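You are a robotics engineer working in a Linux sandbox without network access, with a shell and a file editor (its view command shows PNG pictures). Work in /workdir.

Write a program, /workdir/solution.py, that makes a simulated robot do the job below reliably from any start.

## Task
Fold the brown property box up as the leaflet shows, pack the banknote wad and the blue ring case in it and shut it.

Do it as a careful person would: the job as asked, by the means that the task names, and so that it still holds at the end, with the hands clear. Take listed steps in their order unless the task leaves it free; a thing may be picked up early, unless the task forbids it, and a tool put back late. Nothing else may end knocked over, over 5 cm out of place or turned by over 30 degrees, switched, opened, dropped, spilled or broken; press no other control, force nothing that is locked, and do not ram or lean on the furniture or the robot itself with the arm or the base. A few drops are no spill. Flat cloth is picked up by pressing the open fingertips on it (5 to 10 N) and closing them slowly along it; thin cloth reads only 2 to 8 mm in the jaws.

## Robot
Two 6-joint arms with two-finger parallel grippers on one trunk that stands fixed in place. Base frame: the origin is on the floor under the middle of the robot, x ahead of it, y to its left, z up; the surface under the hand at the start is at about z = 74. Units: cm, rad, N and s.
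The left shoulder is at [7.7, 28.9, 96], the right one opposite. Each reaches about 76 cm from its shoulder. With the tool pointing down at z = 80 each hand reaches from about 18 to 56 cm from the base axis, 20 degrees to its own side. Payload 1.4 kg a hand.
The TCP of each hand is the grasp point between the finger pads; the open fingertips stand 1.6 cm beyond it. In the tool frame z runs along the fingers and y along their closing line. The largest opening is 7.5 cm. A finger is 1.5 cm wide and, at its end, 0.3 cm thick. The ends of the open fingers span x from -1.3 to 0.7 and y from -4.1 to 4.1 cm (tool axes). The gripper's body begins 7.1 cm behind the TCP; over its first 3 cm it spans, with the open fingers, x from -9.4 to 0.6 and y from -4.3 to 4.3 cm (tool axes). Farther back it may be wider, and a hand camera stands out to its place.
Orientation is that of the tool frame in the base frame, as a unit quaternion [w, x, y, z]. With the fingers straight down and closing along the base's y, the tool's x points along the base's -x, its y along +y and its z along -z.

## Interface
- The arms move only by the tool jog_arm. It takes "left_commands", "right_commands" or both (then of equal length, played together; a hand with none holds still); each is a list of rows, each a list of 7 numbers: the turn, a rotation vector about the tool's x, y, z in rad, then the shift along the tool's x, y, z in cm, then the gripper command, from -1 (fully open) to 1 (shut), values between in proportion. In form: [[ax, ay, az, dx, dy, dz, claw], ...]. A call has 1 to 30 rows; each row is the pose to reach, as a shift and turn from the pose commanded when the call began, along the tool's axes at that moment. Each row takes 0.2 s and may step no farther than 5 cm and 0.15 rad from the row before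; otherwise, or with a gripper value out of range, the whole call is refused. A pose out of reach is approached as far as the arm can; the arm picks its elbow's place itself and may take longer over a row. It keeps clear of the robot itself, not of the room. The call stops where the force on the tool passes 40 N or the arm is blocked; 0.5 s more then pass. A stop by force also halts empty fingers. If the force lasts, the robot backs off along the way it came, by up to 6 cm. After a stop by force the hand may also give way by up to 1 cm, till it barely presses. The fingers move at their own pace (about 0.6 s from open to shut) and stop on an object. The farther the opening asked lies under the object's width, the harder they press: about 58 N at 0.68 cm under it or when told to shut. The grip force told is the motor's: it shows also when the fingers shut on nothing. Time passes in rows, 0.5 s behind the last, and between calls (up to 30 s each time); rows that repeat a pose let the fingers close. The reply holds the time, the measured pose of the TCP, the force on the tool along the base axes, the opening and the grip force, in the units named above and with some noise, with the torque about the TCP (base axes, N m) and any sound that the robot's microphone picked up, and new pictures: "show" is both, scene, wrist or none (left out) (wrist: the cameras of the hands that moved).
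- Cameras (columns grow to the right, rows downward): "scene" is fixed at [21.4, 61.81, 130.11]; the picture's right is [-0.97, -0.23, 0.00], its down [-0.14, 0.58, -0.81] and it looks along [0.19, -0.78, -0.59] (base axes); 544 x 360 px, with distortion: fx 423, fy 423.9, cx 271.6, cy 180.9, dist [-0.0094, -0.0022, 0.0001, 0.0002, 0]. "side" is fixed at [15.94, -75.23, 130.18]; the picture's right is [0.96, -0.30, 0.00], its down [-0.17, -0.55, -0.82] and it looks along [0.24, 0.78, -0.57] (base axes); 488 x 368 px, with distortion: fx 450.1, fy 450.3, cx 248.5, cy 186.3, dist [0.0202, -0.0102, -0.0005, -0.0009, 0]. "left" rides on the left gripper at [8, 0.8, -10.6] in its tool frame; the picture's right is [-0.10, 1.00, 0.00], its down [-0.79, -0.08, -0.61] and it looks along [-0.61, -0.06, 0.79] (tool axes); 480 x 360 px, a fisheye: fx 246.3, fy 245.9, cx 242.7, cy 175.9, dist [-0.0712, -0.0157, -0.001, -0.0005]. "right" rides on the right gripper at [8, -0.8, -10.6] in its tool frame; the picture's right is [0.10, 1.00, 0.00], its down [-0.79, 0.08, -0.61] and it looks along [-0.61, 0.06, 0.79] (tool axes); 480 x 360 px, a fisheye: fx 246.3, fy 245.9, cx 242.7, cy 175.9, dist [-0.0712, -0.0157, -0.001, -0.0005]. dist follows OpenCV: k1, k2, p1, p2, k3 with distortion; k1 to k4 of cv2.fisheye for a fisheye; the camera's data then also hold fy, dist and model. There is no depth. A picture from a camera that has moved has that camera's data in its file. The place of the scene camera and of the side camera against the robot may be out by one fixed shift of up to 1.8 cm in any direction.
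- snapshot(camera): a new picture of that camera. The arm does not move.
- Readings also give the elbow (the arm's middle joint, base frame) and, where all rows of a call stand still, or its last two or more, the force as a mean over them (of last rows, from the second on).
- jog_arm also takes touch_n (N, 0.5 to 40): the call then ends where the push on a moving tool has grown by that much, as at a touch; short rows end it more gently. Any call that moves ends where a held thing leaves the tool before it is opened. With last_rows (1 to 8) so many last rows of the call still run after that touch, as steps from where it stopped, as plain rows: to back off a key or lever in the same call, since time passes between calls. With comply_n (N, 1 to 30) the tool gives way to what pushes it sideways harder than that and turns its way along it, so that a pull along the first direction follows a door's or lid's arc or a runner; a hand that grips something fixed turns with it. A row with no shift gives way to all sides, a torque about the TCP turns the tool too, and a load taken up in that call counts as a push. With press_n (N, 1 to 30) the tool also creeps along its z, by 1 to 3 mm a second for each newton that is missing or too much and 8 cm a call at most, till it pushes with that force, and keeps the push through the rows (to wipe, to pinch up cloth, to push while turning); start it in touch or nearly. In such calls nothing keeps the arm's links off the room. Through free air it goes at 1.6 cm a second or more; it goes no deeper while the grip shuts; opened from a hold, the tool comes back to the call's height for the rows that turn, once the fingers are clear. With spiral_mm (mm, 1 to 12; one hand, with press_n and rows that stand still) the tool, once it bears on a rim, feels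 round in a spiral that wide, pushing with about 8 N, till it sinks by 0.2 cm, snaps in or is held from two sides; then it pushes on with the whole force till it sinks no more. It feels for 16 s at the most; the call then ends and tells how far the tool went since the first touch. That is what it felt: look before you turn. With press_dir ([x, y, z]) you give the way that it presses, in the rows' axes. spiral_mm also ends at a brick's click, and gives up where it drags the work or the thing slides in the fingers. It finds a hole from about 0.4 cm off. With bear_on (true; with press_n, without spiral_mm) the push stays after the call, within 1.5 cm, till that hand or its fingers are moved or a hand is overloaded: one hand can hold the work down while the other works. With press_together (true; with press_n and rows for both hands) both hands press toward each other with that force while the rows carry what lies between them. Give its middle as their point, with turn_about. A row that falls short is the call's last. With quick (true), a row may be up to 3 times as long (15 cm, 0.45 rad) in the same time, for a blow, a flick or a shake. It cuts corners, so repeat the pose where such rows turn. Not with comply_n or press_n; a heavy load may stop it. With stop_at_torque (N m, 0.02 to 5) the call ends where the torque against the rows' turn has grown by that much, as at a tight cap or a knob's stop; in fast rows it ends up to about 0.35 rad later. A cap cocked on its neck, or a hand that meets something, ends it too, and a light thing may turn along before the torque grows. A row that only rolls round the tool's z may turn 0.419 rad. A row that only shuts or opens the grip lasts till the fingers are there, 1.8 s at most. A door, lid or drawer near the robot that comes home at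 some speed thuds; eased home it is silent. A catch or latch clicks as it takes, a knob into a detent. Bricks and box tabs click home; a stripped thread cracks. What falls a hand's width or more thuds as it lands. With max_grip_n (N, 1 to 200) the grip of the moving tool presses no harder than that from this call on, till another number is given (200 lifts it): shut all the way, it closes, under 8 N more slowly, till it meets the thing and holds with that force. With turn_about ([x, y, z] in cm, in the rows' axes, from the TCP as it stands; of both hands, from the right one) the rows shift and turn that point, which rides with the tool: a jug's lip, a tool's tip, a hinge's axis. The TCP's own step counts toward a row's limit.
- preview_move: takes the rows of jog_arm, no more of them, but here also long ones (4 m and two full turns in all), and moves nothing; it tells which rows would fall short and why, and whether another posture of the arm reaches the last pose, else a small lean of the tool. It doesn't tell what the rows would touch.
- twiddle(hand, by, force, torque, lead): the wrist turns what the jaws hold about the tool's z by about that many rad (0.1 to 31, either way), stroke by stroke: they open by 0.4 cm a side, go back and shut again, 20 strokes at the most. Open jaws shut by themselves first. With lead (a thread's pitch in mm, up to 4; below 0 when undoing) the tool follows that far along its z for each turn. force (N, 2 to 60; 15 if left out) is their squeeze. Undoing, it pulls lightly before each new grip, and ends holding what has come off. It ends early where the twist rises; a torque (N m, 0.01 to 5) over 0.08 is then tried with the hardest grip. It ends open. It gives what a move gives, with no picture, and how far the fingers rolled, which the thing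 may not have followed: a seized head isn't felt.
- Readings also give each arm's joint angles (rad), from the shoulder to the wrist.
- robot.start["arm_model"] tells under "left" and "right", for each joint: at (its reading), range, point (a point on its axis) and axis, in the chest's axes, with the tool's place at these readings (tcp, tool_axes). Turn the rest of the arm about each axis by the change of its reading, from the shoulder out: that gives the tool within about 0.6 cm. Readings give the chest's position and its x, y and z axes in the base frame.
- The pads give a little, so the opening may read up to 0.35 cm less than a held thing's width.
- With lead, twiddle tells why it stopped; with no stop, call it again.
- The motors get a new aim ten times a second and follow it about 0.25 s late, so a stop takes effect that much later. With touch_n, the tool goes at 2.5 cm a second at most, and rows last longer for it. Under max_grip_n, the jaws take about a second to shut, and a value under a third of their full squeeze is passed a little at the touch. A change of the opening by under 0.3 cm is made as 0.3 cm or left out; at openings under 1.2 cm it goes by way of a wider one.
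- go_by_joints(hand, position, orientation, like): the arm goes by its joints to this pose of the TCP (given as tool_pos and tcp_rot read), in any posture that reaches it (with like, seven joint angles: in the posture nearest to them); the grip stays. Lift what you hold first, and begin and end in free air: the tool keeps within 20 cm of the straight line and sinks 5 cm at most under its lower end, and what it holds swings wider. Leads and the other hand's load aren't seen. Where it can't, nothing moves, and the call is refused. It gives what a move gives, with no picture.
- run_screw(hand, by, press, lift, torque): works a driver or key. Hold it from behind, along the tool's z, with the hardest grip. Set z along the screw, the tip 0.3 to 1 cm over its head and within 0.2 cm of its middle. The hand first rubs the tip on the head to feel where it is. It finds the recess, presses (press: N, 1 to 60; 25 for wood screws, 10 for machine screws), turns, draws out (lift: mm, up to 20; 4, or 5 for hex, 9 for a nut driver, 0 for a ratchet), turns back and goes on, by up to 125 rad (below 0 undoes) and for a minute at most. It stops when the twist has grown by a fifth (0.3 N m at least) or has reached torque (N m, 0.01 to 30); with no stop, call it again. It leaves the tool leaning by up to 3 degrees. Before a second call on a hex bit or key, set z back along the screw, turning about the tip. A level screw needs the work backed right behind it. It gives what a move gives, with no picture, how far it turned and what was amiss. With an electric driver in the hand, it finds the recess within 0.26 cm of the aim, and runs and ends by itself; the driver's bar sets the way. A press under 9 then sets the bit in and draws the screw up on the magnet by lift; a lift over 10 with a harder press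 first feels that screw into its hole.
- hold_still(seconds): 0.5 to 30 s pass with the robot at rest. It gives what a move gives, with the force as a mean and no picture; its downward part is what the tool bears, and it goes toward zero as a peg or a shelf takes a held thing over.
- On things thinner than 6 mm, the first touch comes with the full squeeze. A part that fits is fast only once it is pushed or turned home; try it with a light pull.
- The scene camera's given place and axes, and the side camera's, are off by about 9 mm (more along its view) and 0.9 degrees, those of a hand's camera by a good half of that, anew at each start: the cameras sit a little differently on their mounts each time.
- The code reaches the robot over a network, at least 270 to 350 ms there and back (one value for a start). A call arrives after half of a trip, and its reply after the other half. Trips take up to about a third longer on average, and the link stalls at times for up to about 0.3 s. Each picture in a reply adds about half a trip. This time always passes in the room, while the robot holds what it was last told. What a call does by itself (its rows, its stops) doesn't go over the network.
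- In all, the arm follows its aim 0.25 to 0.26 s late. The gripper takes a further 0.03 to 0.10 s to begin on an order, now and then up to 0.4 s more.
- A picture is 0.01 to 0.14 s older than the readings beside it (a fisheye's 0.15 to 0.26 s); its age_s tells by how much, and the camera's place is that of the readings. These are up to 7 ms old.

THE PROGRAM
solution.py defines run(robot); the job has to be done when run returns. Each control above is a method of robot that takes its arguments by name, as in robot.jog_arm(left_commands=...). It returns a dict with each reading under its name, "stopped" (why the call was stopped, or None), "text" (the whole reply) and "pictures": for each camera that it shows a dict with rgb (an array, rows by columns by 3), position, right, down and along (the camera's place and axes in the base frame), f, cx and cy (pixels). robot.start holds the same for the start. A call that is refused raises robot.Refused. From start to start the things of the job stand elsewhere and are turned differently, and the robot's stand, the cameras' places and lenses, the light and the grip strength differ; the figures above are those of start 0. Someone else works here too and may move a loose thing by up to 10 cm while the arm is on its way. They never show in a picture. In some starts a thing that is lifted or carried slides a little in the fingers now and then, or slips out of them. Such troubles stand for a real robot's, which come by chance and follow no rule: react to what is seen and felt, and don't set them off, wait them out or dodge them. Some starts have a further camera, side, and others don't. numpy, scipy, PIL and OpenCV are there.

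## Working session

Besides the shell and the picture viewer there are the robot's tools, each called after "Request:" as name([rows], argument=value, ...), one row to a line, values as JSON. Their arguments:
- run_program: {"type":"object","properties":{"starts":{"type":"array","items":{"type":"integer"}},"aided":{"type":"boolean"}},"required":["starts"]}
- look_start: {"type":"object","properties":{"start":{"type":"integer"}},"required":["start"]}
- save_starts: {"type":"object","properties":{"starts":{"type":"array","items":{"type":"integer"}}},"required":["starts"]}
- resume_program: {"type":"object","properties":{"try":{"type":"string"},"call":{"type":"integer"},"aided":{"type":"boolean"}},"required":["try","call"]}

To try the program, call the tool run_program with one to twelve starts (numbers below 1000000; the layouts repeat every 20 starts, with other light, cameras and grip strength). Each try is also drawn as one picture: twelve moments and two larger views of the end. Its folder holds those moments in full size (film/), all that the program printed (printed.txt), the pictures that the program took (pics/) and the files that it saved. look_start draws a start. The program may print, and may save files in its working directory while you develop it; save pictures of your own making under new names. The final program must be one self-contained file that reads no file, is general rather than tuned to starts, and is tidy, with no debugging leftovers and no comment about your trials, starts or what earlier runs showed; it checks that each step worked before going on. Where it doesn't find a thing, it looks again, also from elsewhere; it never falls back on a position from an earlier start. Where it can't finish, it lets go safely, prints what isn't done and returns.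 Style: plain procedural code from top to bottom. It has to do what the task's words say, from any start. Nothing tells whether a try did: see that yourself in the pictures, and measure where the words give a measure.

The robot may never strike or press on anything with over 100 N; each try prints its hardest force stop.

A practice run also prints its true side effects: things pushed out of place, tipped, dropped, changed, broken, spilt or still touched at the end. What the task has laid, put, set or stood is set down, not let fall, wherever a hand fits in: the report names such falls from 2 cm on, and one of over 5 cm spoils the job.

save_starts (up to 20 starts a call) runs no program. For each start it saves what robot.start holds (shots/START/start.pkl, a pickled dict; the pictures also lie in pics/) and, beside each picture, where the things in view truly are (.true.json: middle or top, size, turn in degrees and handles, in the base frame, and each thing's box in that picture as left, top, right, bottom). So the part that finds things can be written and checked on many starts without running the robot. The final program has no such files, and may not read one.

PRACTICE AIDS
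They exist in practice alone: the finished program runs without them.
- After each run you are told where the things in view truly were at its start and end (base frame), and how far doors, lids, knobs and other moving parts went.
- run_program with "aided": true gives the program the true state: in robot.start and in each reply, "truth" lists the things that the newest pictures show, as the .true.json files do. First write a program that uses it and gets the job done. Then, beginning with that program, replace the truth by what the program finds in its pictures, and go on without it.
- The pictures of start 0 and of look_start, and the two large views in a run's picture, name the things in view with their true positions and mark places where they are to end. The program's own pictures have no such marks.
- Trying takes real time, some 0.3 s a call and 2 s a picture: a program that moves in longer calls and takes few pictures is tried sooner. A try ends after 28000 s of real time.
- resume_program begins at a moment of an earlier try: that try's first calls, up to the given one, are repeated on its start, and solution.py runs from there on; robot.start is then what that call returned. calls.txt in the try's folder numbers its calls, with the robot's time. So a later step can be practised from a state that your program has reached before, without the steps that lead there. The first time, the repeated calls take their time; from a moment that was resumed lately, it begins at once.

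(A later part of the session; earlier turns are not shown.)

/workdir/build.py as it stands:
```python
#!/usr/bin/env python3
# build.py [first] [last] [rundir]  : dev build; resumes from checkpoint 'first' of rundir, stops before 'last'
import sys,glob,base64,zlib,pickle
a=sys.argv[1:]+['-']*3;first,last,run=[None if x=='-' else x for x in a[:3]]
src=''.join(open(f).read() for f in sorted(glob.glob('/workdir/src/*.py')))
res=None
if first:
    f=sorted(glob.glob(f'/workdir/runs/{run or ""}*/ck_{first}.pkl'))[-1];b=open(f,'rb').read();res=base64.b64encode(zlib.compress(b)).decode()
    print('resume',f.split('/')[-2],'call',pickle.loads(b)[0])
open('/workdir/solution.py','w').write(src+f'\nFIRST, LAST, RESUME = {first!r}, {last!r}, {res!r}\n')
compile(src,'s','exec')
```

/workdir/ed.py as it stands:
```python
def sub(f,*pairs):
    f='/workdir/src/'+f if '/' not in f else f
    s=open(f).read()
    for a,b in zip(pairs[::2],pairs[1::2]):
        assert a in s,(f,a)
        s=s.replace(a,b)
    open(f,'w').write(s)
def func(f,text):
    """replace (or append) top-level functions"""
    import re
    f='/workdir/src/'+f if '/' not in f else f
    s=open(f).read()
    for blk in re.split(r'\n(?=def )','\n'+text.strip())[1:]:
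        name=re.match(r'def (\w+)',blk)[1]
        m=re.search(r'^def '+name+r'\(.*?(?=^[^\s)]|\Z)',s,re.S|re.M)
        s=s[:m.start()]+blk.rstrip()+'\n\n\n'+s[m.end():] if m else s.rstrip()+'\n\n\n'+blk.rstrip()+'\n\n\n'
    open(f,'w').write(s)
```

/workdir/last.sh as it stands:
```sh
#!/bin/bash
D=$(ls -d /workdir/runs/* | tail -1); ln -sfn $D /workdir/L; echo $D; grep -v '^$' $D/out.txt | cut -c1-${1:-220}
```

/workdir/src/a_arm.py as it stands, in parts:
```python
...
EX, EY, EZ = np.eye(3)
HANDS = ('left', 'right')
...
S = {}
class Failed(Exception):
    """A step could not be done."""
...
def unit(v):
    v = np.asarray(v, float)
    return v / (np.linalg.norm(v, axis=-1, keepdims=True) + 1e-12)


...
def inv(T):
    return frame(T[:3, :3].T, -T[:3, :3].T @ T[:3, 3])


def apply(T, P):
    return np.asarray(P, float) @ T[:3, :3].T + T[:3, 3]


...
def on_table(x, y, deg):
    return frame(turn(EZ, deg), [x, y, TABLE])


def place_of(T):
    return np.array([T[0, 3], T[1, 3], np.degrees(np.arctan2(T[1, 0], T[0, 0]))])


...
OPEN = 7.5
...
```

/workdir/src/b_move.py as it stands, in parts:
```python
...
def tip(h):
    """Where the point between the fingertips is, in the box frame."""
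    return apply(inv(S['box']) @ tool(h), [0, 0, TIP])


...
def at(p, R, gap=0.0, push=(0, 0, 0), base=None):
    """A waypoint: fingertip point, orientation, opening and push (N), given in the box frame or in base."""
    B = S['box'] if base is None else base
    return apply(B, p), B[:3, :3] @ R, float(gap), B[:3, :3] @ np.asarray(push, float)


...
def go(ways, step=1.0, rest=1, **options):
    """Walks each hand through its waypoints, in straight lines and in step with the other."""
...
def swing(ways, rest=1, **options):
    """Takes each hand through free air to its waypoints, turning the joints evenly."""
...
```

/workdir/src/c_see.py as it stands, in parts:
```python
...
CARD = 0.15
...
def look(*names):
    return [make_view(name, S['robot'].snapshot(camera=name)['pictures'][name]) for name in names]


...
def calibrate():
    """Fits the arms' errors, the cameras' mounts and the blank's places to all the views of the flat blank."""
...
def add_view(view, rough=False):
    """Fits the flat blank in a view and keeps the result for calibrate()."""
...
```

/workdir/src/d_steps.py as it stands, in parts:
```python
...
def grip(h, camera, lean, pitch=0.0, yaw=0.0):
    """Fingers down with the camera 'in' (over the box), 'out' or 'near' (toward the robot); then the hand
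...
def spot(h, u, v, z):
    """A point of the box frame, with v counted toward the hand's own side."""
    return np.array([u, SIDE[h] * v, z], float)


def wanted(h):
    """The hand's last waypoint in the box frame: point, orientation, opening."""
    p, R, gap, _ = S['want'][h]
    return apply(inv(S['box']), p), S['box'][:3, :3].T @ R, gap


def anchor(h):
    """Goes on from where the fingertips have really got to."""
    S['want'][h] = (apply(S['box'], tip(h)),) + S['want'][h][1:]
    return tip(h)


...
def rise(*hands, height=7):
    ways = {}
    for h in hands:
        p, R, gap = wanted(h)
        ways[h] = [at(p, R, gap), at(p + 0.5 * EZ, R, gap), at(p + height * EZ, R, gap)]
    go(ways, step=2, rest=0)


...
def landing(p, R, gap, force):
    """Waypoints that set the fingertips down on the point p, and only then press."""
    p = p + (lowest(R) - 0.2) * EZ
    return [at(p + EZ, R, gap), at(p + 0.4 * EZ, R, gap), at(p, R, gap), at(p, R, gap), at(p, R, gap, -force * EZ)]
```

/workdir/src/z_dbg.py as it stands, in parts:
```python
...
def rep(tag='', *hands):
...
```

Request:
run_program(starts=[13], aided=true)

```text
start 13: the program ran to its end; ended at 83 s after 40 calls; force stops 0; side effects: none; picture: runs/016_start13/film.png
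truly, at the start (base frame, cm): brown property box middle [31.1, -2.1, 74.1], turned -105.0 degrees; banknote wad middle [44.8, 27.8, 74.9], turned 92.0 degrees; brown property box inside top [31.5, -2.2, 74.2], turned -105.0 degrees; blue ring case middle [43.9, -28.7, 75.2], turned 85.0 degrees; brown property box right back ear middle [35.4, -14.0, 74.1], turned to 0.0 degrees (shut 90.0, open 0.0); brown property box right lid wing middle [42.9, -15.1, 74.1], turned to 0.0 degrees (shut 90.0, open 0.0); brown property box right inner wall middle [26.9, -18.0, 74.1], turned to -0.0 degrees (shut 90.0, open 0.0); brown property box right wall top middle [27.6, -15.5, 74.1], turned to -0.0 degrees (shut 90.0, open 0.0); brown property box right outer wall middle [28.3, -12.8, 74.1], turned to -0.0 degrees (shut 90.0, open 0.0); brown property box left front ear middle [26.8, 9.8, 74.1], turned to -0.0 degrees (shut 90.0, open 0.0); brown property box left outer wall middle [33.9, 8.7, 74.1], turned to -0.0 degrees (shut 90.0, open 0.0); brown property box left wall top middle [34.6, 11.3, 74.1], turned to -0.0 degrees (shut 90.0, open 0.0); brown property box back wall middle [38.2, -3.9, 74.1], turned to -0.0 degrees (shut 90.0, open 0.0); brown property box lid middle [45.2, -5.8, 74.1], turned to -0.0 degrees (shut 90.0, open 0.0); brown property box front wall middle [24.0, -0.2, 74.1], turned to 0.0 degrees (shut 90.0, open 0.0); brown property box left inner wall middle [35.3, 13.9, 74.1], turned to -0.0 degrees (shut 90.0, open 0.0)
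truly, at the end (base frame, cm): brown property box middle [33.3, 0.9, 74.1], turned -93.0 degrees; banknote wad middle [44.8, 27.8, 74.9], turned 92.0 degrees; brown property box inside top [33.7, 0.9, 74.2], turned -93.0 degrees; blue ring case middle [43.9, -28.7, 75.2], turned 85.0 degrees; brown property box left outer wall middle [33.9, 12.0, 74.1], turned to -0.0 degrees (shut 90.0, open 0.0); brown property box left wall top middle [34.0, 14.7, 74.1], turned to 0.1 degrees (shut 90.0, open 0.0); brown property box right wall top middle [32.6, -12.9, 74.1], turned to 0.3 degrees (shut 90.0, open 0.0); brown property box right outer wall middle [32.7, -10.2, 74.1], turned to -0.0 degrees (shut 90.0, open 0.0); brown property box right inner wall middle [32.4, -15.6, 74.1], turned to -0.0 degrees (shut 90.0, open 0.0); brown property box left inner wall middle [34.2, 17.4, 74.1], turned to -0.0 degrees (shut 90.0, open 0.0); brown property box right back ear middle [39.9, -9.9, 74.1], turned to 0.0 degrees (shut 90.0, open 0.0); brown property box left back ear middle [41.0, 10.9, 74.1], turned to 0.0 degrees (shut 90.0, open 0.0); brown property box left front ear middle [26.7, 11.7, 74.1], turned to 0.0 degrees (shut 90.0, open 0.0); brown property box right front ear middle [25.6, -9.1, 74.1], turned to 0.0 degrees (shut 90.0, open 0.0); brown property box right lid wing middle [47.5, -9.4, 74.1], turned to 0.0 degrees (shut 90.0, open 0.0); brown property box back wall middle [40.7, 0.5, 74.1], turned to -0.0 degrees (shut 90.0, open 0.0)
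truly, parts that move: brown property box right back ear turns from 90 (shut) to 0 (open) degrees: 0 at the start, 0 to 0 on the way, 0 at the end; brown property box right lid wing turns from 90 (shut) to 0 (open) degrees: 0 at the start, 0 to 0 on the way, 0 at the end; brown property box right inner wall turns from 90 (shut) to 0 (open) degrees: -0 at the start, -0 to -0 on the way, -0 at the end; brown property box right wall top turns from 90 (shut) to 0 (open) degrees: -0 at the start, -0 to 0.3 on the way, 0.3 at the end; brown property box right outer wall turns from 90 (shut) to 0 (open) degrees: -0 at the start, -0 to -0 on the way, -0 at the end; brown property box left front ear turns from 90 (shut) to 0 (open) degrees: -0 at the start, -0 to -0 on the way, 0 at the end; brown property box left outer wall turns from 90 (shut) to 0 (open) degrees: -0 at the start, -0 to -0 on the way, -0 at the end; brown property box left wall top turns from 90 (shut) to 0 (open) degrees: -0 at the start, -0 to 0.1 on the way, 0.1 at the end
```

```bash
cd /workdir && ./last.sh 200 | grep -v 'study.*True' | grep -v '^ \['
```

```text
/workdir/runs/016_start13
[0] == before find
[5] blank 0.51 [ 31.5  -4.  -15. ]
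[5] calibrate 6 0.37 [ 30.77  -2.56 -14.72] tips [-0.06 -0.08  0.07  0.05 -0.08 -0.21  0.03  0.23] 
[5] after find t=3 box [31.1, -2.1, 74.1] y-15 t0 
[5] == before study0
[19] calibrate 12 0.54 [ 30.77  -2.66 -14.68] tips [-0.53 -0.14  0.51 -0.12 -0.46 -0.24  0.63  0.59] 
[19] after study0 t=38 box [31.1, -2.1, 74.1] y-15 t0 
[19] == before drag
[21] pressed t=46 box [31.1, -2.1, 74.1] y-15 t0  | l tip [ 1.12 10.72  0.43] err [ 0.12 -0.28  0.23] gap 0.0 | r tip [  1.15 -11.05   0.4 ] err [ 0.15 -0.05  0.2 ] gap 0.0
[22] dragged t=49 box [33.3, 0.9, 74.1] y-3 t0  | l tip [ 1.22 11.12  0.48] err [0.22 0.12 0.27] gap 0.0 | r tip [  1.06 -10.85   0.47] err [0.06 0.15 0.26] gap 0.0
[26] calibrate 14 0.55 [33.07  0.35 -3.21] tips [-0.53 -0.17  0.54 -0.06 -0.42 -0.26  0.54  0.58] 
[28] pressed t=61 box [33.3, 0.9, 74.1] y-3 t0  | l tip [ 1.05 10.78  0.36] err [ 0.05 -0.22  0.15] gap 0.0 | r tip [  1.26 -10.96   0.5 ] err [0.26 0.04 0.29] gap 0.0
[29] dragged t=62 box [33.3, 0.9, 74.1] y-3 t0  | l tip [ 1.74 10.88  0.48] err [ 0.74 -0.12  0.28] gap 0.0 | r tip [  0.64 -10.63   0.46] err [-0.36  0.37  0.26] gap 0.0
[33] calibrate 16 0.55 [32.99  0.36 -3.15] tips [-0.48 -0.21  0.6  -0.02 -0.45 -0.24  0.58  0.6 ] 
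[35] pressed t=75 box [33.3, 0.9, 74.1] y-3 t0  | l tip [ 0.99 10.94  0.38] err [-0.01 -0.06  0.17] gap 0.0 | r tip [  1.01 -10.96   0.46] err [0.01 0.04 0.26] gap 0.0
[36] dragged t=77 box [33.3, 0.9, 74.1] y-3 t0  | l tip [ 1.61 11.01  0.49] err [0.61 0.01 0.29] gap 0.0 | r tip [  0.45 -10.66   0.48] err [-0.55  0.34  0.27] gap 0.0
[40] calibrate 18 0.55 [33.05  0.34 -3.19] tips [-0.48 -0.22  0.62  0.02 -0.44 -0.24  0.54  0.6 ] 
Traceback (most recent call last):
  File "solution.py", line 898, in run
    stage()
    ~~~~~^^
  File "solution.py", line 815, in <lambda>
    STAGES = [('find', find_blank), ('study0', lambda: study_blank(STUDY[:3])), ('drag', lambda: drag_blank(on_table(33, 0, 0))), ('study', lambda: study_blank(STUDY)), ('back', lambda: raise_back('le
                                                                                                 ~~~~~~~~~~^^^^^^^^^^^^^^^^^^^^
  File "solution.py", line 736, in drag_blank
    raise Failed('the flat box could not be slid into reach')
<run_path>.Failed: the flat box could not be slid into reach
[40] cpu 12.45
```

```bash
cd /workdir && python3 - <<'E'
from ed import *
func('d_steps.py','''
def slide(goal, force):
    """Slides the box to its goal under the fingertips of both hands, which press on it."""
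    start, end = place_of(S['box']), place_of(goal)
    held = {h: anchor(h) for h in HANDS}
    pulls = {h: force * (0.5 * unit(apply(goal, p) - apply(S['box'], p)) - EZ) for h, p in held.items()}
    places = [on_table(*(start + s * (end - start))) for s in (0, 0.25, 0.5, 0.75, 1)]
    go({h: [(apply(B, held[h]), S['want'][h][1], 0.0, pulls[h]) for B in places] for h in HANDS})
    S['box'] = goal
    for _ in range(4):
        lags = {h: goal[:3, :3] @ (held[h] - tip(h)) * [1, 1, 0] for h in HANDS}
        rep(f'lags {lags}')
        if max(np.linalg.norm(lag) for lag in lags.values()) < 0.25:
            break
        go({h: [(S['want'][h][0] + lags[h],) + S['want'][h][1:]] for h in HANDS})
    go({h: [at(tip(h), wanted(h)[1], 0, -force * EZ)] for h in HANDS}, rest=0)


def drag_blank(goal):
    """Brings the blank to where both hands can work on it."""
    for _ in range(3):
        off = place_of(inv(goal) @ S['box'])
        if np.hypot(*off[:2]) < 1.2 and abs(off[2]) < 3:
            return
        points = {h: spot(h, 1, 11, CARD) for h in HANDS}
        turns = {h: S['box'][:3, :3].T @ grip(h, 'out', 25, yaw=40) for h in HANDS}
        swing({h: [at(points[h] + 7 * EZ, turns[h])] for h in HANDS}, rest=0)
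        go({h: landing(points[h], turns[h], 0, 5) for h in HANDS}, step=2)
        slide(goal, 5)
        S['places'].append(place_of(goal))
        rise(*HANDS)
        swing({h: [at(spot(h, 2, 12, 14), grip(h, 'out', 10, yaw=20), OPEN)] for h in HANDS}, rest=2)
        if not any([add_view(view, rough=True) for view in look(*HANDS)]):
            raise Failed('the flat box was lost from view')
        calibrate()
    raise Failed('the flat box could not be slid into reach')
''')
E
./build.py drag front
```

```text
resume 016_start13 call 19
```

Request:
resume_program(try="016_start13", call=19, aided=true)

```text
start 13: the program ran to its end; ended at 173 s after 62 calls; force stops 0; side effects: property box is still touched; property box front is still touched; picture: runs/017_start13/film.png
truly, at the start (base frame, cm): brown property box middle [31.1, -2.1, 74.1], turned -105.0 degrees; banknote wad middle [44.8, 27.8, 74.9], turned 92.0 degrees; brown property box inside top [31.5, -2.2, 74.2], turned -105.0 degrees; blue ring case middle [43.9, -28.7, 75.2], turned 85.0 degrees; brown property box right back ear middle [35.4, -14.0, 74.1], turned to 0.0 degrees (shut 90.0, open 0.0); brown property box right lid wing middle [42.9, -15.1, 74.1], turned to 0.0 degrees (shut 90.0, open 0.0); brown property box right inner wall middle [26.9, -18.0, 74.1], turned to -0.0 degrees (shut 90.0, open 0.0); brown property box right wall top middle [27.6, -15.5, 74.1], turned to -0.0 degrees (shut 90.0, open 0.0); brown property box right outer wall middle [28.3, -12.8, 74.1], turned to -0.0 degrees (shut 90.0, open 0.0); brown property box left front ear middle [26.8, 9.8, 74.1], turned to -0.0 degrees (shut 90.0, open 0.0); brown property box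 left outer wall middle [33.9, 8.7, 74.1], turned to -0.0 degrees (shut 90.0, open 0.0); brown property box left wall top middle [34.6, 11.3, 74.1], turned to -0.0 degrees (shut 90.0, open 0.0); brown property box back wall middle [38.2, -3.9, 74.1], turned to -0.0 degrees (shut 90.0, open 0.0); brown property box lid middle [45.2, -5.8, 74.1], turned to -0.0 degrees (shut 90.0, open 0.0); brown property box front wall middle [24.0, -0.2, 74.1], turned to 0.0 degrees (shut 90.0, open 0.0); brown property box left inner wall middle [35.3, 13.9, 74.1], turned to -0.0 degrees (shut 90.0, open 0.0)
truly, at the end (base frame, cm): brown property box middle [33.1, 0.8, 74.1], turned -93.0 degrees; banknote wad middle [44.8, 27.8, 74.9], turned 92.0 degrees; brown property box inside top [33.5, 0.8, 74.2], turned -93.0 degrees; blue ring case middle [43.9, -28.7, 75.2], turned 85.0 degrees; brown property box front wall middle [25.8, 1.2, 74.1], turned to -0.0 degrees (shut 90.0, open 0.0); brown property box right front ear middle [25.5, -9.3, 74.1], turned to 0.0 degrees (shut 90.0, open 0.0); brown property box right outer wall middle [32.6, -10.3, 74.1], turned to 0.0 degrees (shut 90.0, open 0.0); brown property box left wall top middle [33.8, 14.6, 74.1], turned to 0.1 degrees (shut 90.0, open 0.0); brown property box left outer wall middle [33.6, 11.9, 74.1], turned to -0.0 degrees (shut 90.0, open 0.0); brown property box left inner wall middle [33.9, 17.3, 74.1], turned to -0.0 degrees (shut 90.0, open 0.0); brown property box left back ear middle [40.8, 10.9, 74.1], turned to 0.0 degrees (shut 90.0, open 0.0); brown property box right wall top middle [32.5, -13.0, 74.1], turned to 0.1 degrees (shut 90.0, open 0.0); brown property box back wall middle [40.5, 0.5, 74.1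], turned to -0.0 degrees (shut 90.0, open 0.0); brown property box right back ear middle [39.8, -9.9, 74.1], turned to 0.0 degrees (shut 90.0, open 0.0); brown property box left front ear middle [26.4, 11.6, 74.1], turned to 0.0 degrees (shut 90.0, open 0.0); brown property box right inner wall middle [32.3, -15.7, 74.1], turned to -0.0 degrees (shut 90.0, open 0.0)
truly, parts that move: brown property box right back ear turns from 90 (shut) to 0 (open) degrees: 0 at the start, 0 to 0 on the way, 0 at the end; brown property box right lid wing turns from 90 (shut) to 0 (open) degrees: 0 at the start, 0 to 0 on the way, 0 at the end; brown property box right inner wall turns from 90 (shut) to 0 (open) degrees: -0 at the start, -0 to -0 on the way, -0 at the end; brown property box right wall top turns from 90 (shut) to 0 (open) degrees: -0 at the start, -0 to 0.1 on the way, 0.1 at the end; brown property box right outer wall turns from 90 (shut) to 0 (open) degrees: -0 at the start, -0 to -0 on the way, 0 at the end; brown property box left front ear turns from 90 (shut) to 0 (open) degrees: -0 at the start, -0 to -0 on the way, 0 at the end; brown property box left outer wall turns from 90 (shut) to 0 (open) degrees: -0 at the start, -0 to -0 on the way, -0 at the end; brown property box left wall top turns from 90 (shut) to 0 (open) degrees: -0 at the start, -0 to 0.1 on the way, 0.1 at the end
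```

```bash
cd /workdir && ./last.sh 200 | grep -v 'study.*True' | grep -v '^ \['
```

```text
/workdir/runs/017_start13
[19] == before drag
[22] lags {'left': array([ 0.  , -0.29, -0.  ]), 'right': array([-0.42, -0.2 , -0.  ])} t=48 box [33.1, 0.8, 74.1] y-3 t0 
[23] lags {'left': array([ 0.04, -0.21, -0.  ]), 'right': array([-0.32, -0.24, -0.  ])} t=49 box [33.1, 0.8, 74.1] y-3 t0 
[24] lags {'left': array([ 0.06, -0.27, -0.  ]), 'right': array([-0.37, -0.15, -0.  ])} t=50 box [33.1, 0.8, 74.1] y-3 t0 
[25] lags {'left': array([ 0.  , -0.21, -0.  ]), 'right': array([-0.16, -0.03, -0.  ])} t=51 box [33.1, 0.8, 74.1] y-3 t0 
[30] calibrate 14 0.53 [32.8   0.2  -2.83] tips [-0.49 -0.16  0.48 -0.09 -0.42 -0.26  0.56  0.58] 
[30] after drag t=57 box [33.1, 0.8, 74.1] y-3 t0 
[30] == before study
[60] calibrate 28 0.77 [32.79  0.27 -2.74] tips [-0.79 -0.72  0.93 -0.84 -1.02 -1.25  0.93 -0.18] 
[60] after study t=131 box [33.1, 0.8, 74.1] y-3 t0 
[60] == before back
[63] pinned t=143 box [33.1, 0.8, 74.1] y-3 t0  | r tip [-3.51 -3.05  0.39] err [ 0.24 -0.05  0.1 ] gap 7.49
[65] table t=150 box [33.1, 0.8, 74.1] y-3 t0  | l tip [10.6   9.65  0.23] err [ 0.1  -0.05  0.15] gap 0.0
[66] slid t=151 box [33.1, 0.8, 74.1] y-3 t0  | l tip [10.3   9.63  0.28] err [ 0.1  -0.01  0.06] gap 0.0
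[67] slid t=153 box [33.1, 0.8, 74.1] y-3 t0  | l tip [10.36  9.57  0.3 ] err [ 0.06 -0.06  0.02] gap 0.0
[68] slid t=154 box [33.1, 0.8, 74.1] y-3 t0  | l tip [9.93 9.54 0.26] err [-0.44 -0.03 -0.04] gap 0.0
[69] caught t=155 box [33.1, 0.8, 74.1] y-3 t0  | l tip [9.96 9.39 0.33] err [ 0.04 -0.15  0.07] gap 0.0
[70] a 10 t=157 box [33.1, 0.8, 74.1] y-3 t0  | l tip [7.95 9.17 0.59] err [-1.93 -0.22 -0.63] gap 0.0
[71] a 20 t=159 box [33.1, 0.8, 74.1] y-3 t0  | l tip [6.75 9.18 0.59] err [-2.91 -0.21 -1.49] gap 0.0
[72] a 30 t=161 box [33.1, 0.8, 74.1] y-3 t0  | l tip [6.04 9.35 0.51] err [-3.24 -0.04 -2.37] gap 0.0
[73] a 45 t=162 box [33.1, 0.8, 74.1] y-3 t0  | l tip [4.89 9.72 0.53] err [-3.58  0.33 -3.41] gap 0.0
[74] a 60 t=164 box [33.1, 0.8, 74.1] y-3 t0  | l tip [ 4.21 10.    1.31] err [-3.2   0.6  -3.44] gap 0.0
[75] a 75 t=166 box [33.1, 0.8, 74.1] y-3 t0  | l tip [ 3.32 10.24  1.76] err [-2.86  0.85 -3.5 ] gap 0.0
[76] a 88 t=168 box [33.1, 0.8, 74.1] y-3 t0  | l tip [ 2.73 10.42  2.14] err [-2.3   1.03 -3.29] gap 0.0
[81] free t=172 box [33.1, 0.8, 74.1] y-3 t0 
Traceback (most recent call last):
  File "solution.py", line 902, in run
    stage()
    ~~~~~^^
  File "solution.py", line 819, in <lambda>
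    STAGES = [('find', find_blank), ('study0', lambda: study_blank(STUDY[:3])), ('drag', lambda: drag_blank(on_table(33, 0, 0))), ('study', lambda: study_blank(STUDY)), ('back', lambda: raise_back('le
                                                                                                                                                                                          ~~~~~~~~~~^^^^
  File "solution.py", line 758, in raise_back
    rise(o, 4)
    ~~~~^^^^^^
  File "solution.py", line 689, in rise
    p, R, gap = wanted(h)
                ~~~~~~^^^
  File "solution.py", line 669, in wanted
    p, R, gap, _ = S['want'][h]
                   ~~~~~~~~~^^^
KeyError: 4
[81] cpu 6.25
```

```bash
cd /workdir && ls && wc -l src/*.py && cat src/a_arm.py src/b_move.py
```

```text
L
brief.sh
build.py
cam.py
dev.py
ed.py
last.sh
mont.py
old
pics
runs
shots
solution.py
src
start0
t.py
v
  147 src/a_arm.py
  186 src/b_move.py
  317 src/c_see.py
  152 src/d_steps.py
   17 src/y_exp.py
   90 src/z_dbg.py
  909 total
"""Folds a roll-end mailer box, packs the banknote wad and the ring case in it and shuts it.

Lengths are in cm. The box frame has its origin under the middle of the box's floor, with u (x) toward
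the lid, v (y) to the left and z up.
"""
import cv2
import numpy as np
from scipy.ndimage import map_coordinates
from scipy.optimize import least_squares
from scipy.spatial.transform import Rotation

EX, EY, EZ = np.eye(3)
HANDS = ('left', 'right')
SIDE = {'left': 1.0, 'right': -1.0}
OTHER = {'left': 'right', 'right': 'left'}
TABLE = 74.0

# All that is known of the robot and the box; filled in by begin().
S = {}


class Failed(Exception):
    """A step could not be done."""


# ---------------------------------------------------------------- geometry

def unit(v):
    v = np.asarray(v, float)
    return v / (np.linalg.norm(v, axis=-1, keepdims=True) + 1e-12)


def rot(v):
    return cv2.Rodrigues(np.asarray(v, float))[0]


def rotvec(R):
    return Rotation.from_matrix(R).as_rotvec()


def turn(axis, deg):
    return rot(np.asarray(axis, float) * np.radians(deg))


def frame(R=np.eye(3), p=(0, 0, 0)):
    T = np.eye(4)
    T[:3, :3] = R
    T[:3, 3] = p
    return T


def inv(T):
    return frame(T[:3, :3].T, -T[:3, :3].T @ T[:3, 3])


def apply(T, P):
    return np.asarray(P, float) @ T[:3, :3].T + T[:3, 3]


def hinge(point, axis, rad):
    R = rot(np.asarray(axis, float) * rad)
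    return frame(R, np.asarray(point, float) - R @ np.asarray(point, float))


def nudge(x):
    """A small motion given as three angles in degrees and a shift."""
    return frame(rot(np.radians(x[:3])), x[3:6])


def on_table(x, y, deg):
    return frame(turn(EZ, deg), [x, y, TABLE])


def place_of(T):
    return np.array([T[0, 3], T[1, 3], np.degrees(np.arctan2(T[1, 0], T[0, 0]))])


def corners(xs, ys, zs):
    return np.array([(x, y, z) for x in xs for y in ys for z in zs], float)


# ---------------------------------------------------------------- arms

LIVE = [0, 1, 3, 4, 5, 6]  # the joints that can move
TIP = 1.6  # from the TCP to the fingertips
OPEN = 7.5
# Sections of a finger: tool z, tool x of its flared edge, thickness.
FINGER = [(1.6, -0.5, 0.3), (0.3, -1.3, 0.52), (-1.5, -2.5, 0.95), (-4.5, -5.5, 2.15), (-6.3, -9.4, 2.35)]


def load_arm(start, h):
    m = start['arm_model'][h]
    chest = np.array(start['chest position'])
    axes = Rotation.from_matrix(np.array(m['tool_axes']).T).as_matrix()
    return dict(at=np.array(m['at'])[LIVE], range=np.array(m['range'])[LIVE], axis=unit(m['axis'])[LIVE],
                point=np.array(m['point'])[LIVE] + chest, tool=frame(axes, np.array(m['tcp']) + chest))


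def chain(h, q):
    """The TCP's pose, its Jacobian and a point on each joint's axis."""
    arm = S['arm'][h]
    T = np.eye(4)
    points, axes = np.empty((6, 3)), np.empty((6, 3))
    for i in range(6):
        points[i], axes[i] = apply(T, arm['point'][i]), T[:3, :3] @ arm['axis'][i]
        T = T @ hinge(arm['point'][i], arm['axis'][i], q[i] - arm['at'][i])
    T = T @ arm['tool']
    return T, np.vstack([np.cross(axes, T[:3, 3] - points).T, axes.T]), points


def fk(h, q):
    return chain(h, q)[0]


def ik(h, T, q=None):
    """Joint angles for a TCP pose, and whether they reach it."""
    arm = S['arm'][h]
    if q is None:
        wrist = apply(T, [-4.4, 0, -16.6]) - arm['point'][0]
        bearing = np.arctan2(wrist[1], wrist[0])
        local = rot(-bearing * EZ) @ T[:3, :3]
        n = np.cross(local[:, 2], EY)
        roll = np.arctan2(local[:, 1] @ n, -local[:, 0] @ n)
        q = [-SIDE[h] * bearing, 0.8, 1.4, 0.7, 1.57, -SIDE[h] * roll]
    q = np.array(q, float)
    for _ in range(40):
        F, J, _ = chain(h, q)
        error = np.r_[T[:3, 3] - F[:3, 3], 20 * rotvec(T[:3, :3] @ F[:3, :3].T)]
        if np.linalg.norm(error) < 2e-3:
            return q, True
        J[3:] *= 20
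        step = np.linalg.solve(J.T @ J + 0.05 * np.eye(6), J.T @ error)
        q += step * min(1.0, 0.4 / np.abs(step).max())
        q[2] = max(q[2], 0.02)
    return q, False


def hand_pieces(h, gap):
    """The hand as convex pieces in the tool frame: fingers, body, motor, camera."""
    pieces = []
    for s in (1, -1):
        cuts = [corners((x, 0.6), (s * gap / 2, s * (gap / 2 + t)), (z,)) for z, x, t in FINGER]
        pieces += [np.vstack(pair) for pair in zip(cuts, cuts[1:])]
    return pieces + [corners((-9.4, 0.6), (-4.5, 4.5), (-10.1, -6.3)), corners((-7.6, -1.2), (-3.2, 3.2), (-20, -10.1)),
                     corners((7, 10.5), SIDE[h] * 0.8 + np.array([-1.6, 1.6]), (-13.5, -10))]


# ---------------------------------------------------------------- motion

# Per joint: how far the motor and the link behind it give (rad per N m), and the lag from friction, sag and play (rad).
GIVE = 1 / np.array([80.0, 75.0, 80.0, 10.0, 11.0, 10.0])
FLEX = 1 / np.array([800.0, 800.0, 800.0, 110.0, 110.0, 110.0])
DRAG = np.array([4.0, 12.0, 8.0, 6.0, 8.0, 6.5]) / 1000
SAG = np.array([-0.5, 1.0, -4.5, 1.3, -1.3, -0.5]) / 1000
PLAY = np.array([2.5, 0, 0, 0, 0, 0]) / 1000


def read_pose(h):
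    w, x, y, z = S['now'][h + '_tcp_rot']
    return frame(Rotation.from_quat([x, y, z, w]).as_matrix(), S['now'][h + '_tool_pos'])


def joints(h):
    """The joint angles as read, less the play and the flexing that the motors do not see."""
    return np.array(S['now'][h + '_joint angles'])[LIVE] - PLAY * S['way'][h] - FLEX * S['torque'][h]


def stand(h, error):
    """An arm's error is 6 joint offsets in degrees and a nudge of its foot; this is the nudge."""
    foot = S['arm'][h]['point'][0]
    return frame(p=foot) @ nudge(error[6:]) @ frame(p=-foot)


def true_pose(h, q, error=None):
    error = (error or S['error'])[h]
    return stand(h, error) @ fk(h, q + np.radians(error[:6]))


def tool(h):
    return true_pose(h, joints(h))


def tip(h):
    """Where the point between the fingertips is, in the box frame."""
    return apply(inv(S['box']) @ tool(h), [0, 0, TIP])


def gap_of(h):
    return S['now'][h + '_finger_gap']


def aim(z, x):
    """The orientation with the fingers along z and the camera toward x."""
    z = unit(z)
    x = unit(np.asarray(x, float) - z * (z @ np.asarray(x, float)))
    return np.column_stack([x, np.cross(z, x), z])


def at(p, R, gap=0.0, push=(0, 0, 0), base=None):
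    """A waypoint: fingertip point, orientation, opening and push (N), given in the box frame or in base."""
    B = S['box'] if base is None else base
    return apply(B, p), B[:3, :3] @ R, float(gap), B[:3, :3] @ np.asarray(push, float)


def tcp(point):
    p, R = point[:2]
    return frame(R, p - TIP * R[:, 2])


def waypoint(T, gap):
    return apply(T, [0, 0, TIP]), T[:3, :3], gap, np.zeros(3)


def posture(h, point, q=None):
    """The joint readings at a waypoint, and the least distance to a joint's end (negative: out of reach)."""
    q, reached = ik(h, inv(stand(h, S['error'][h])) @ tcp(point), q)
    q = q - np.radians(S['error'][h][:6])
    low, high = S['arm'][h]['range'].T
    return q, np.minimum(q - low, high - q).min() if reached else -1.0


def reaches(h, point, room=0.04):
    return posture(h, point)[1] > room


def mix(a, b, s):
    return (a[0] + s * (b[0] - a[0]), a[1] @ rot(s * rotvec(a[1].T @ b[1])),
            a[2] + s * (b[2] - a[2]), a[3] + s * (b[3] - a[3]))


def resync(h, gap):
    S['cmd'][h] = read_pose(h)
    S['want'][h] = waypoint(tool(h), gap)


def commands(h, path):
    """The poses to command so that the soft, rubbing joints follow the path and push as it asks."""
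    q, _ = posture(h, S['want'][h], joints(h))
    limits = S['arm'][h]['range']
    way = S['way'][h]
    plan = []
    for point in path:
        before, (q, room) = q, posture(h, point, q)
        if room < -0.1:
            raise Failed(f'the {h} hand cannot reach {np.round(point[0])}')
        way = np.clip(way + (q - before) / 0.002, -1, 1)
        torque = chain(h, q)[1].T @ np.r_[point[3], np.cross(TIP * point[1][:, 2], point[3])] / 100
        order = q + way * (DRAG + PLAY) + SAG + torque * (GIVE + FLEX)
        plan.append((fk(h, np.clip(order, limits[:, 0] + 0.01, limits[:, 1] - 0.01)), point[2], way, torque))
    return plan


def play(paths, show=None, **options):
    """Moves the hands along paths of equal length. False if the motion was cut short."""
    plans = {h: commands(h, path) for h, path in paths.items()}
    count = len(next(iter(paths.values())))
    for first in range(0, count, 30):
        last = min(count, first + 30) - 1
        for h, plan in plans.items():
            moves = [(inv(S['cmd'][h]) @ T, gap) for T, gap, _, _ in plan[first:last + 1]]
            options[h + '_commands'] = [np.r_[rotvec(D[:3, :3]), D[:3, 3], np.clip(1 - 2 * gap / OPEN, -1, 1)].tolist()
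                                        for D, gap in moves]
        if show and last == count - 1:
            options['show'] = show
        S['now'] = S['robot'].jog_arm(**options)
        S['heard'] += S['now']['text']
        short = S['now']['stopped'] or 'out of reach' in S['now']['text']
        for h in paths:
            S['cmd'][h], gap, S['way'][h], S['torque'][h] = plans[h][last]
            S['want'][h] = paths[h][last]
            if short:
                resync(h, gap)
                S['adrift'].add(h)
        if short:
            return False
    return True


def go(ways, step=1.0, rest=1, **options):
    """Walks each hand through its waypoints, in straight lines and in step with the other."""
    paths = {h: [] for h in ways}
    here = {h: S['want'][h] for h in ways}
    for points in zip(*ways.values()):
        goal = dict(zip(ways, points))
        rows = 1
        for h in ways:
            a, b = here[h], goal[h]
            rows = max(rows, np.linalg.norm(b[0] - a[0]) / step, abs(b[2] - a[2]) / (2 * step),
                       np.linalg.norm(rotvec(a[1].T @ b[1])) / min(0.1, 0.15 * step) + np.linalg.norm(b[3] - a[3]) / 4)
        rows = int(np.ceil(rows))
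        for h in ways:
            paths[h] += [mix(here[h], goal[h], (i + 1) / rows) for i in range(rows)]
        here = goal
    return play({h: paths[h] + [here[h]] * rest for h in ways}, **options)


def swing(ways, rest=1, **options):
    """Takes each hand through free air to its waypoints, turning the joints evenly."""
    paths = {}
    for h, points in ways.items():
        paths[h] = []
        q, _ = posture(h, S['want'][h], joints(h))
        for point in points:
            goal, room = posture(h, point)
            if room < -0.1:
                raise Failed(f'the {h} hand cannot reach {np.round(point[0])}')
            poses = [fk(h, q + s * (goal - q)) for s in np.linspace(0, 1, 7)]
            rate = max(max(np.linalg.norm(b[:3, 3] - a[:3, 3]) / 3.2, np.linalg.norm(rotvec(a[:3, :3].T @ b[:3, :3])) / 0.1)
                       for a, b in zip(poses, poses[1:]))
            for s in np.linspace(0, 1, int(6 * rate) + 2)[1:]:
                paths[h].append(waypoint(true_pose(h, q + s * (goal - q)), point[2]))
            q = goal
    count = max(map(len, paths.values())) + rest
    return play({h: path + path[-1:] * (count - len(path)) for h, path in paths.items()}, **options)


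def home(h):
    return at([27, SIDE[h] * 34, TABLE + 16], aim(-EZ, -EX), OPEN, base=np.eye(4))


def begin(robot):
    start = robot.start
    S.clear()
    S.update(robot=robot, now=start, heard='', cmd={}, want={}, adrift=set(), views=[], places=[], tips={}, bright={},
             arm={h: load_arm(start, h) for h in HANDS}, way={h: np.zeros(6) for h in HANDS},
             torque={h: np.zeros(6) for h in HANDS},
             error={h: np.zeros(12) for h in HANDS}, slip={name: np.zeros(6) for name in start['pictures']},
             fold={name: 0.0 for name in PANELS})
    S['mount'] = {h: inv(read_pose(h)) @ given_pose(start['pictures'][h]) for h in HANDS}
    for h in HANDS:
        resync(h, gap_of(h))
```

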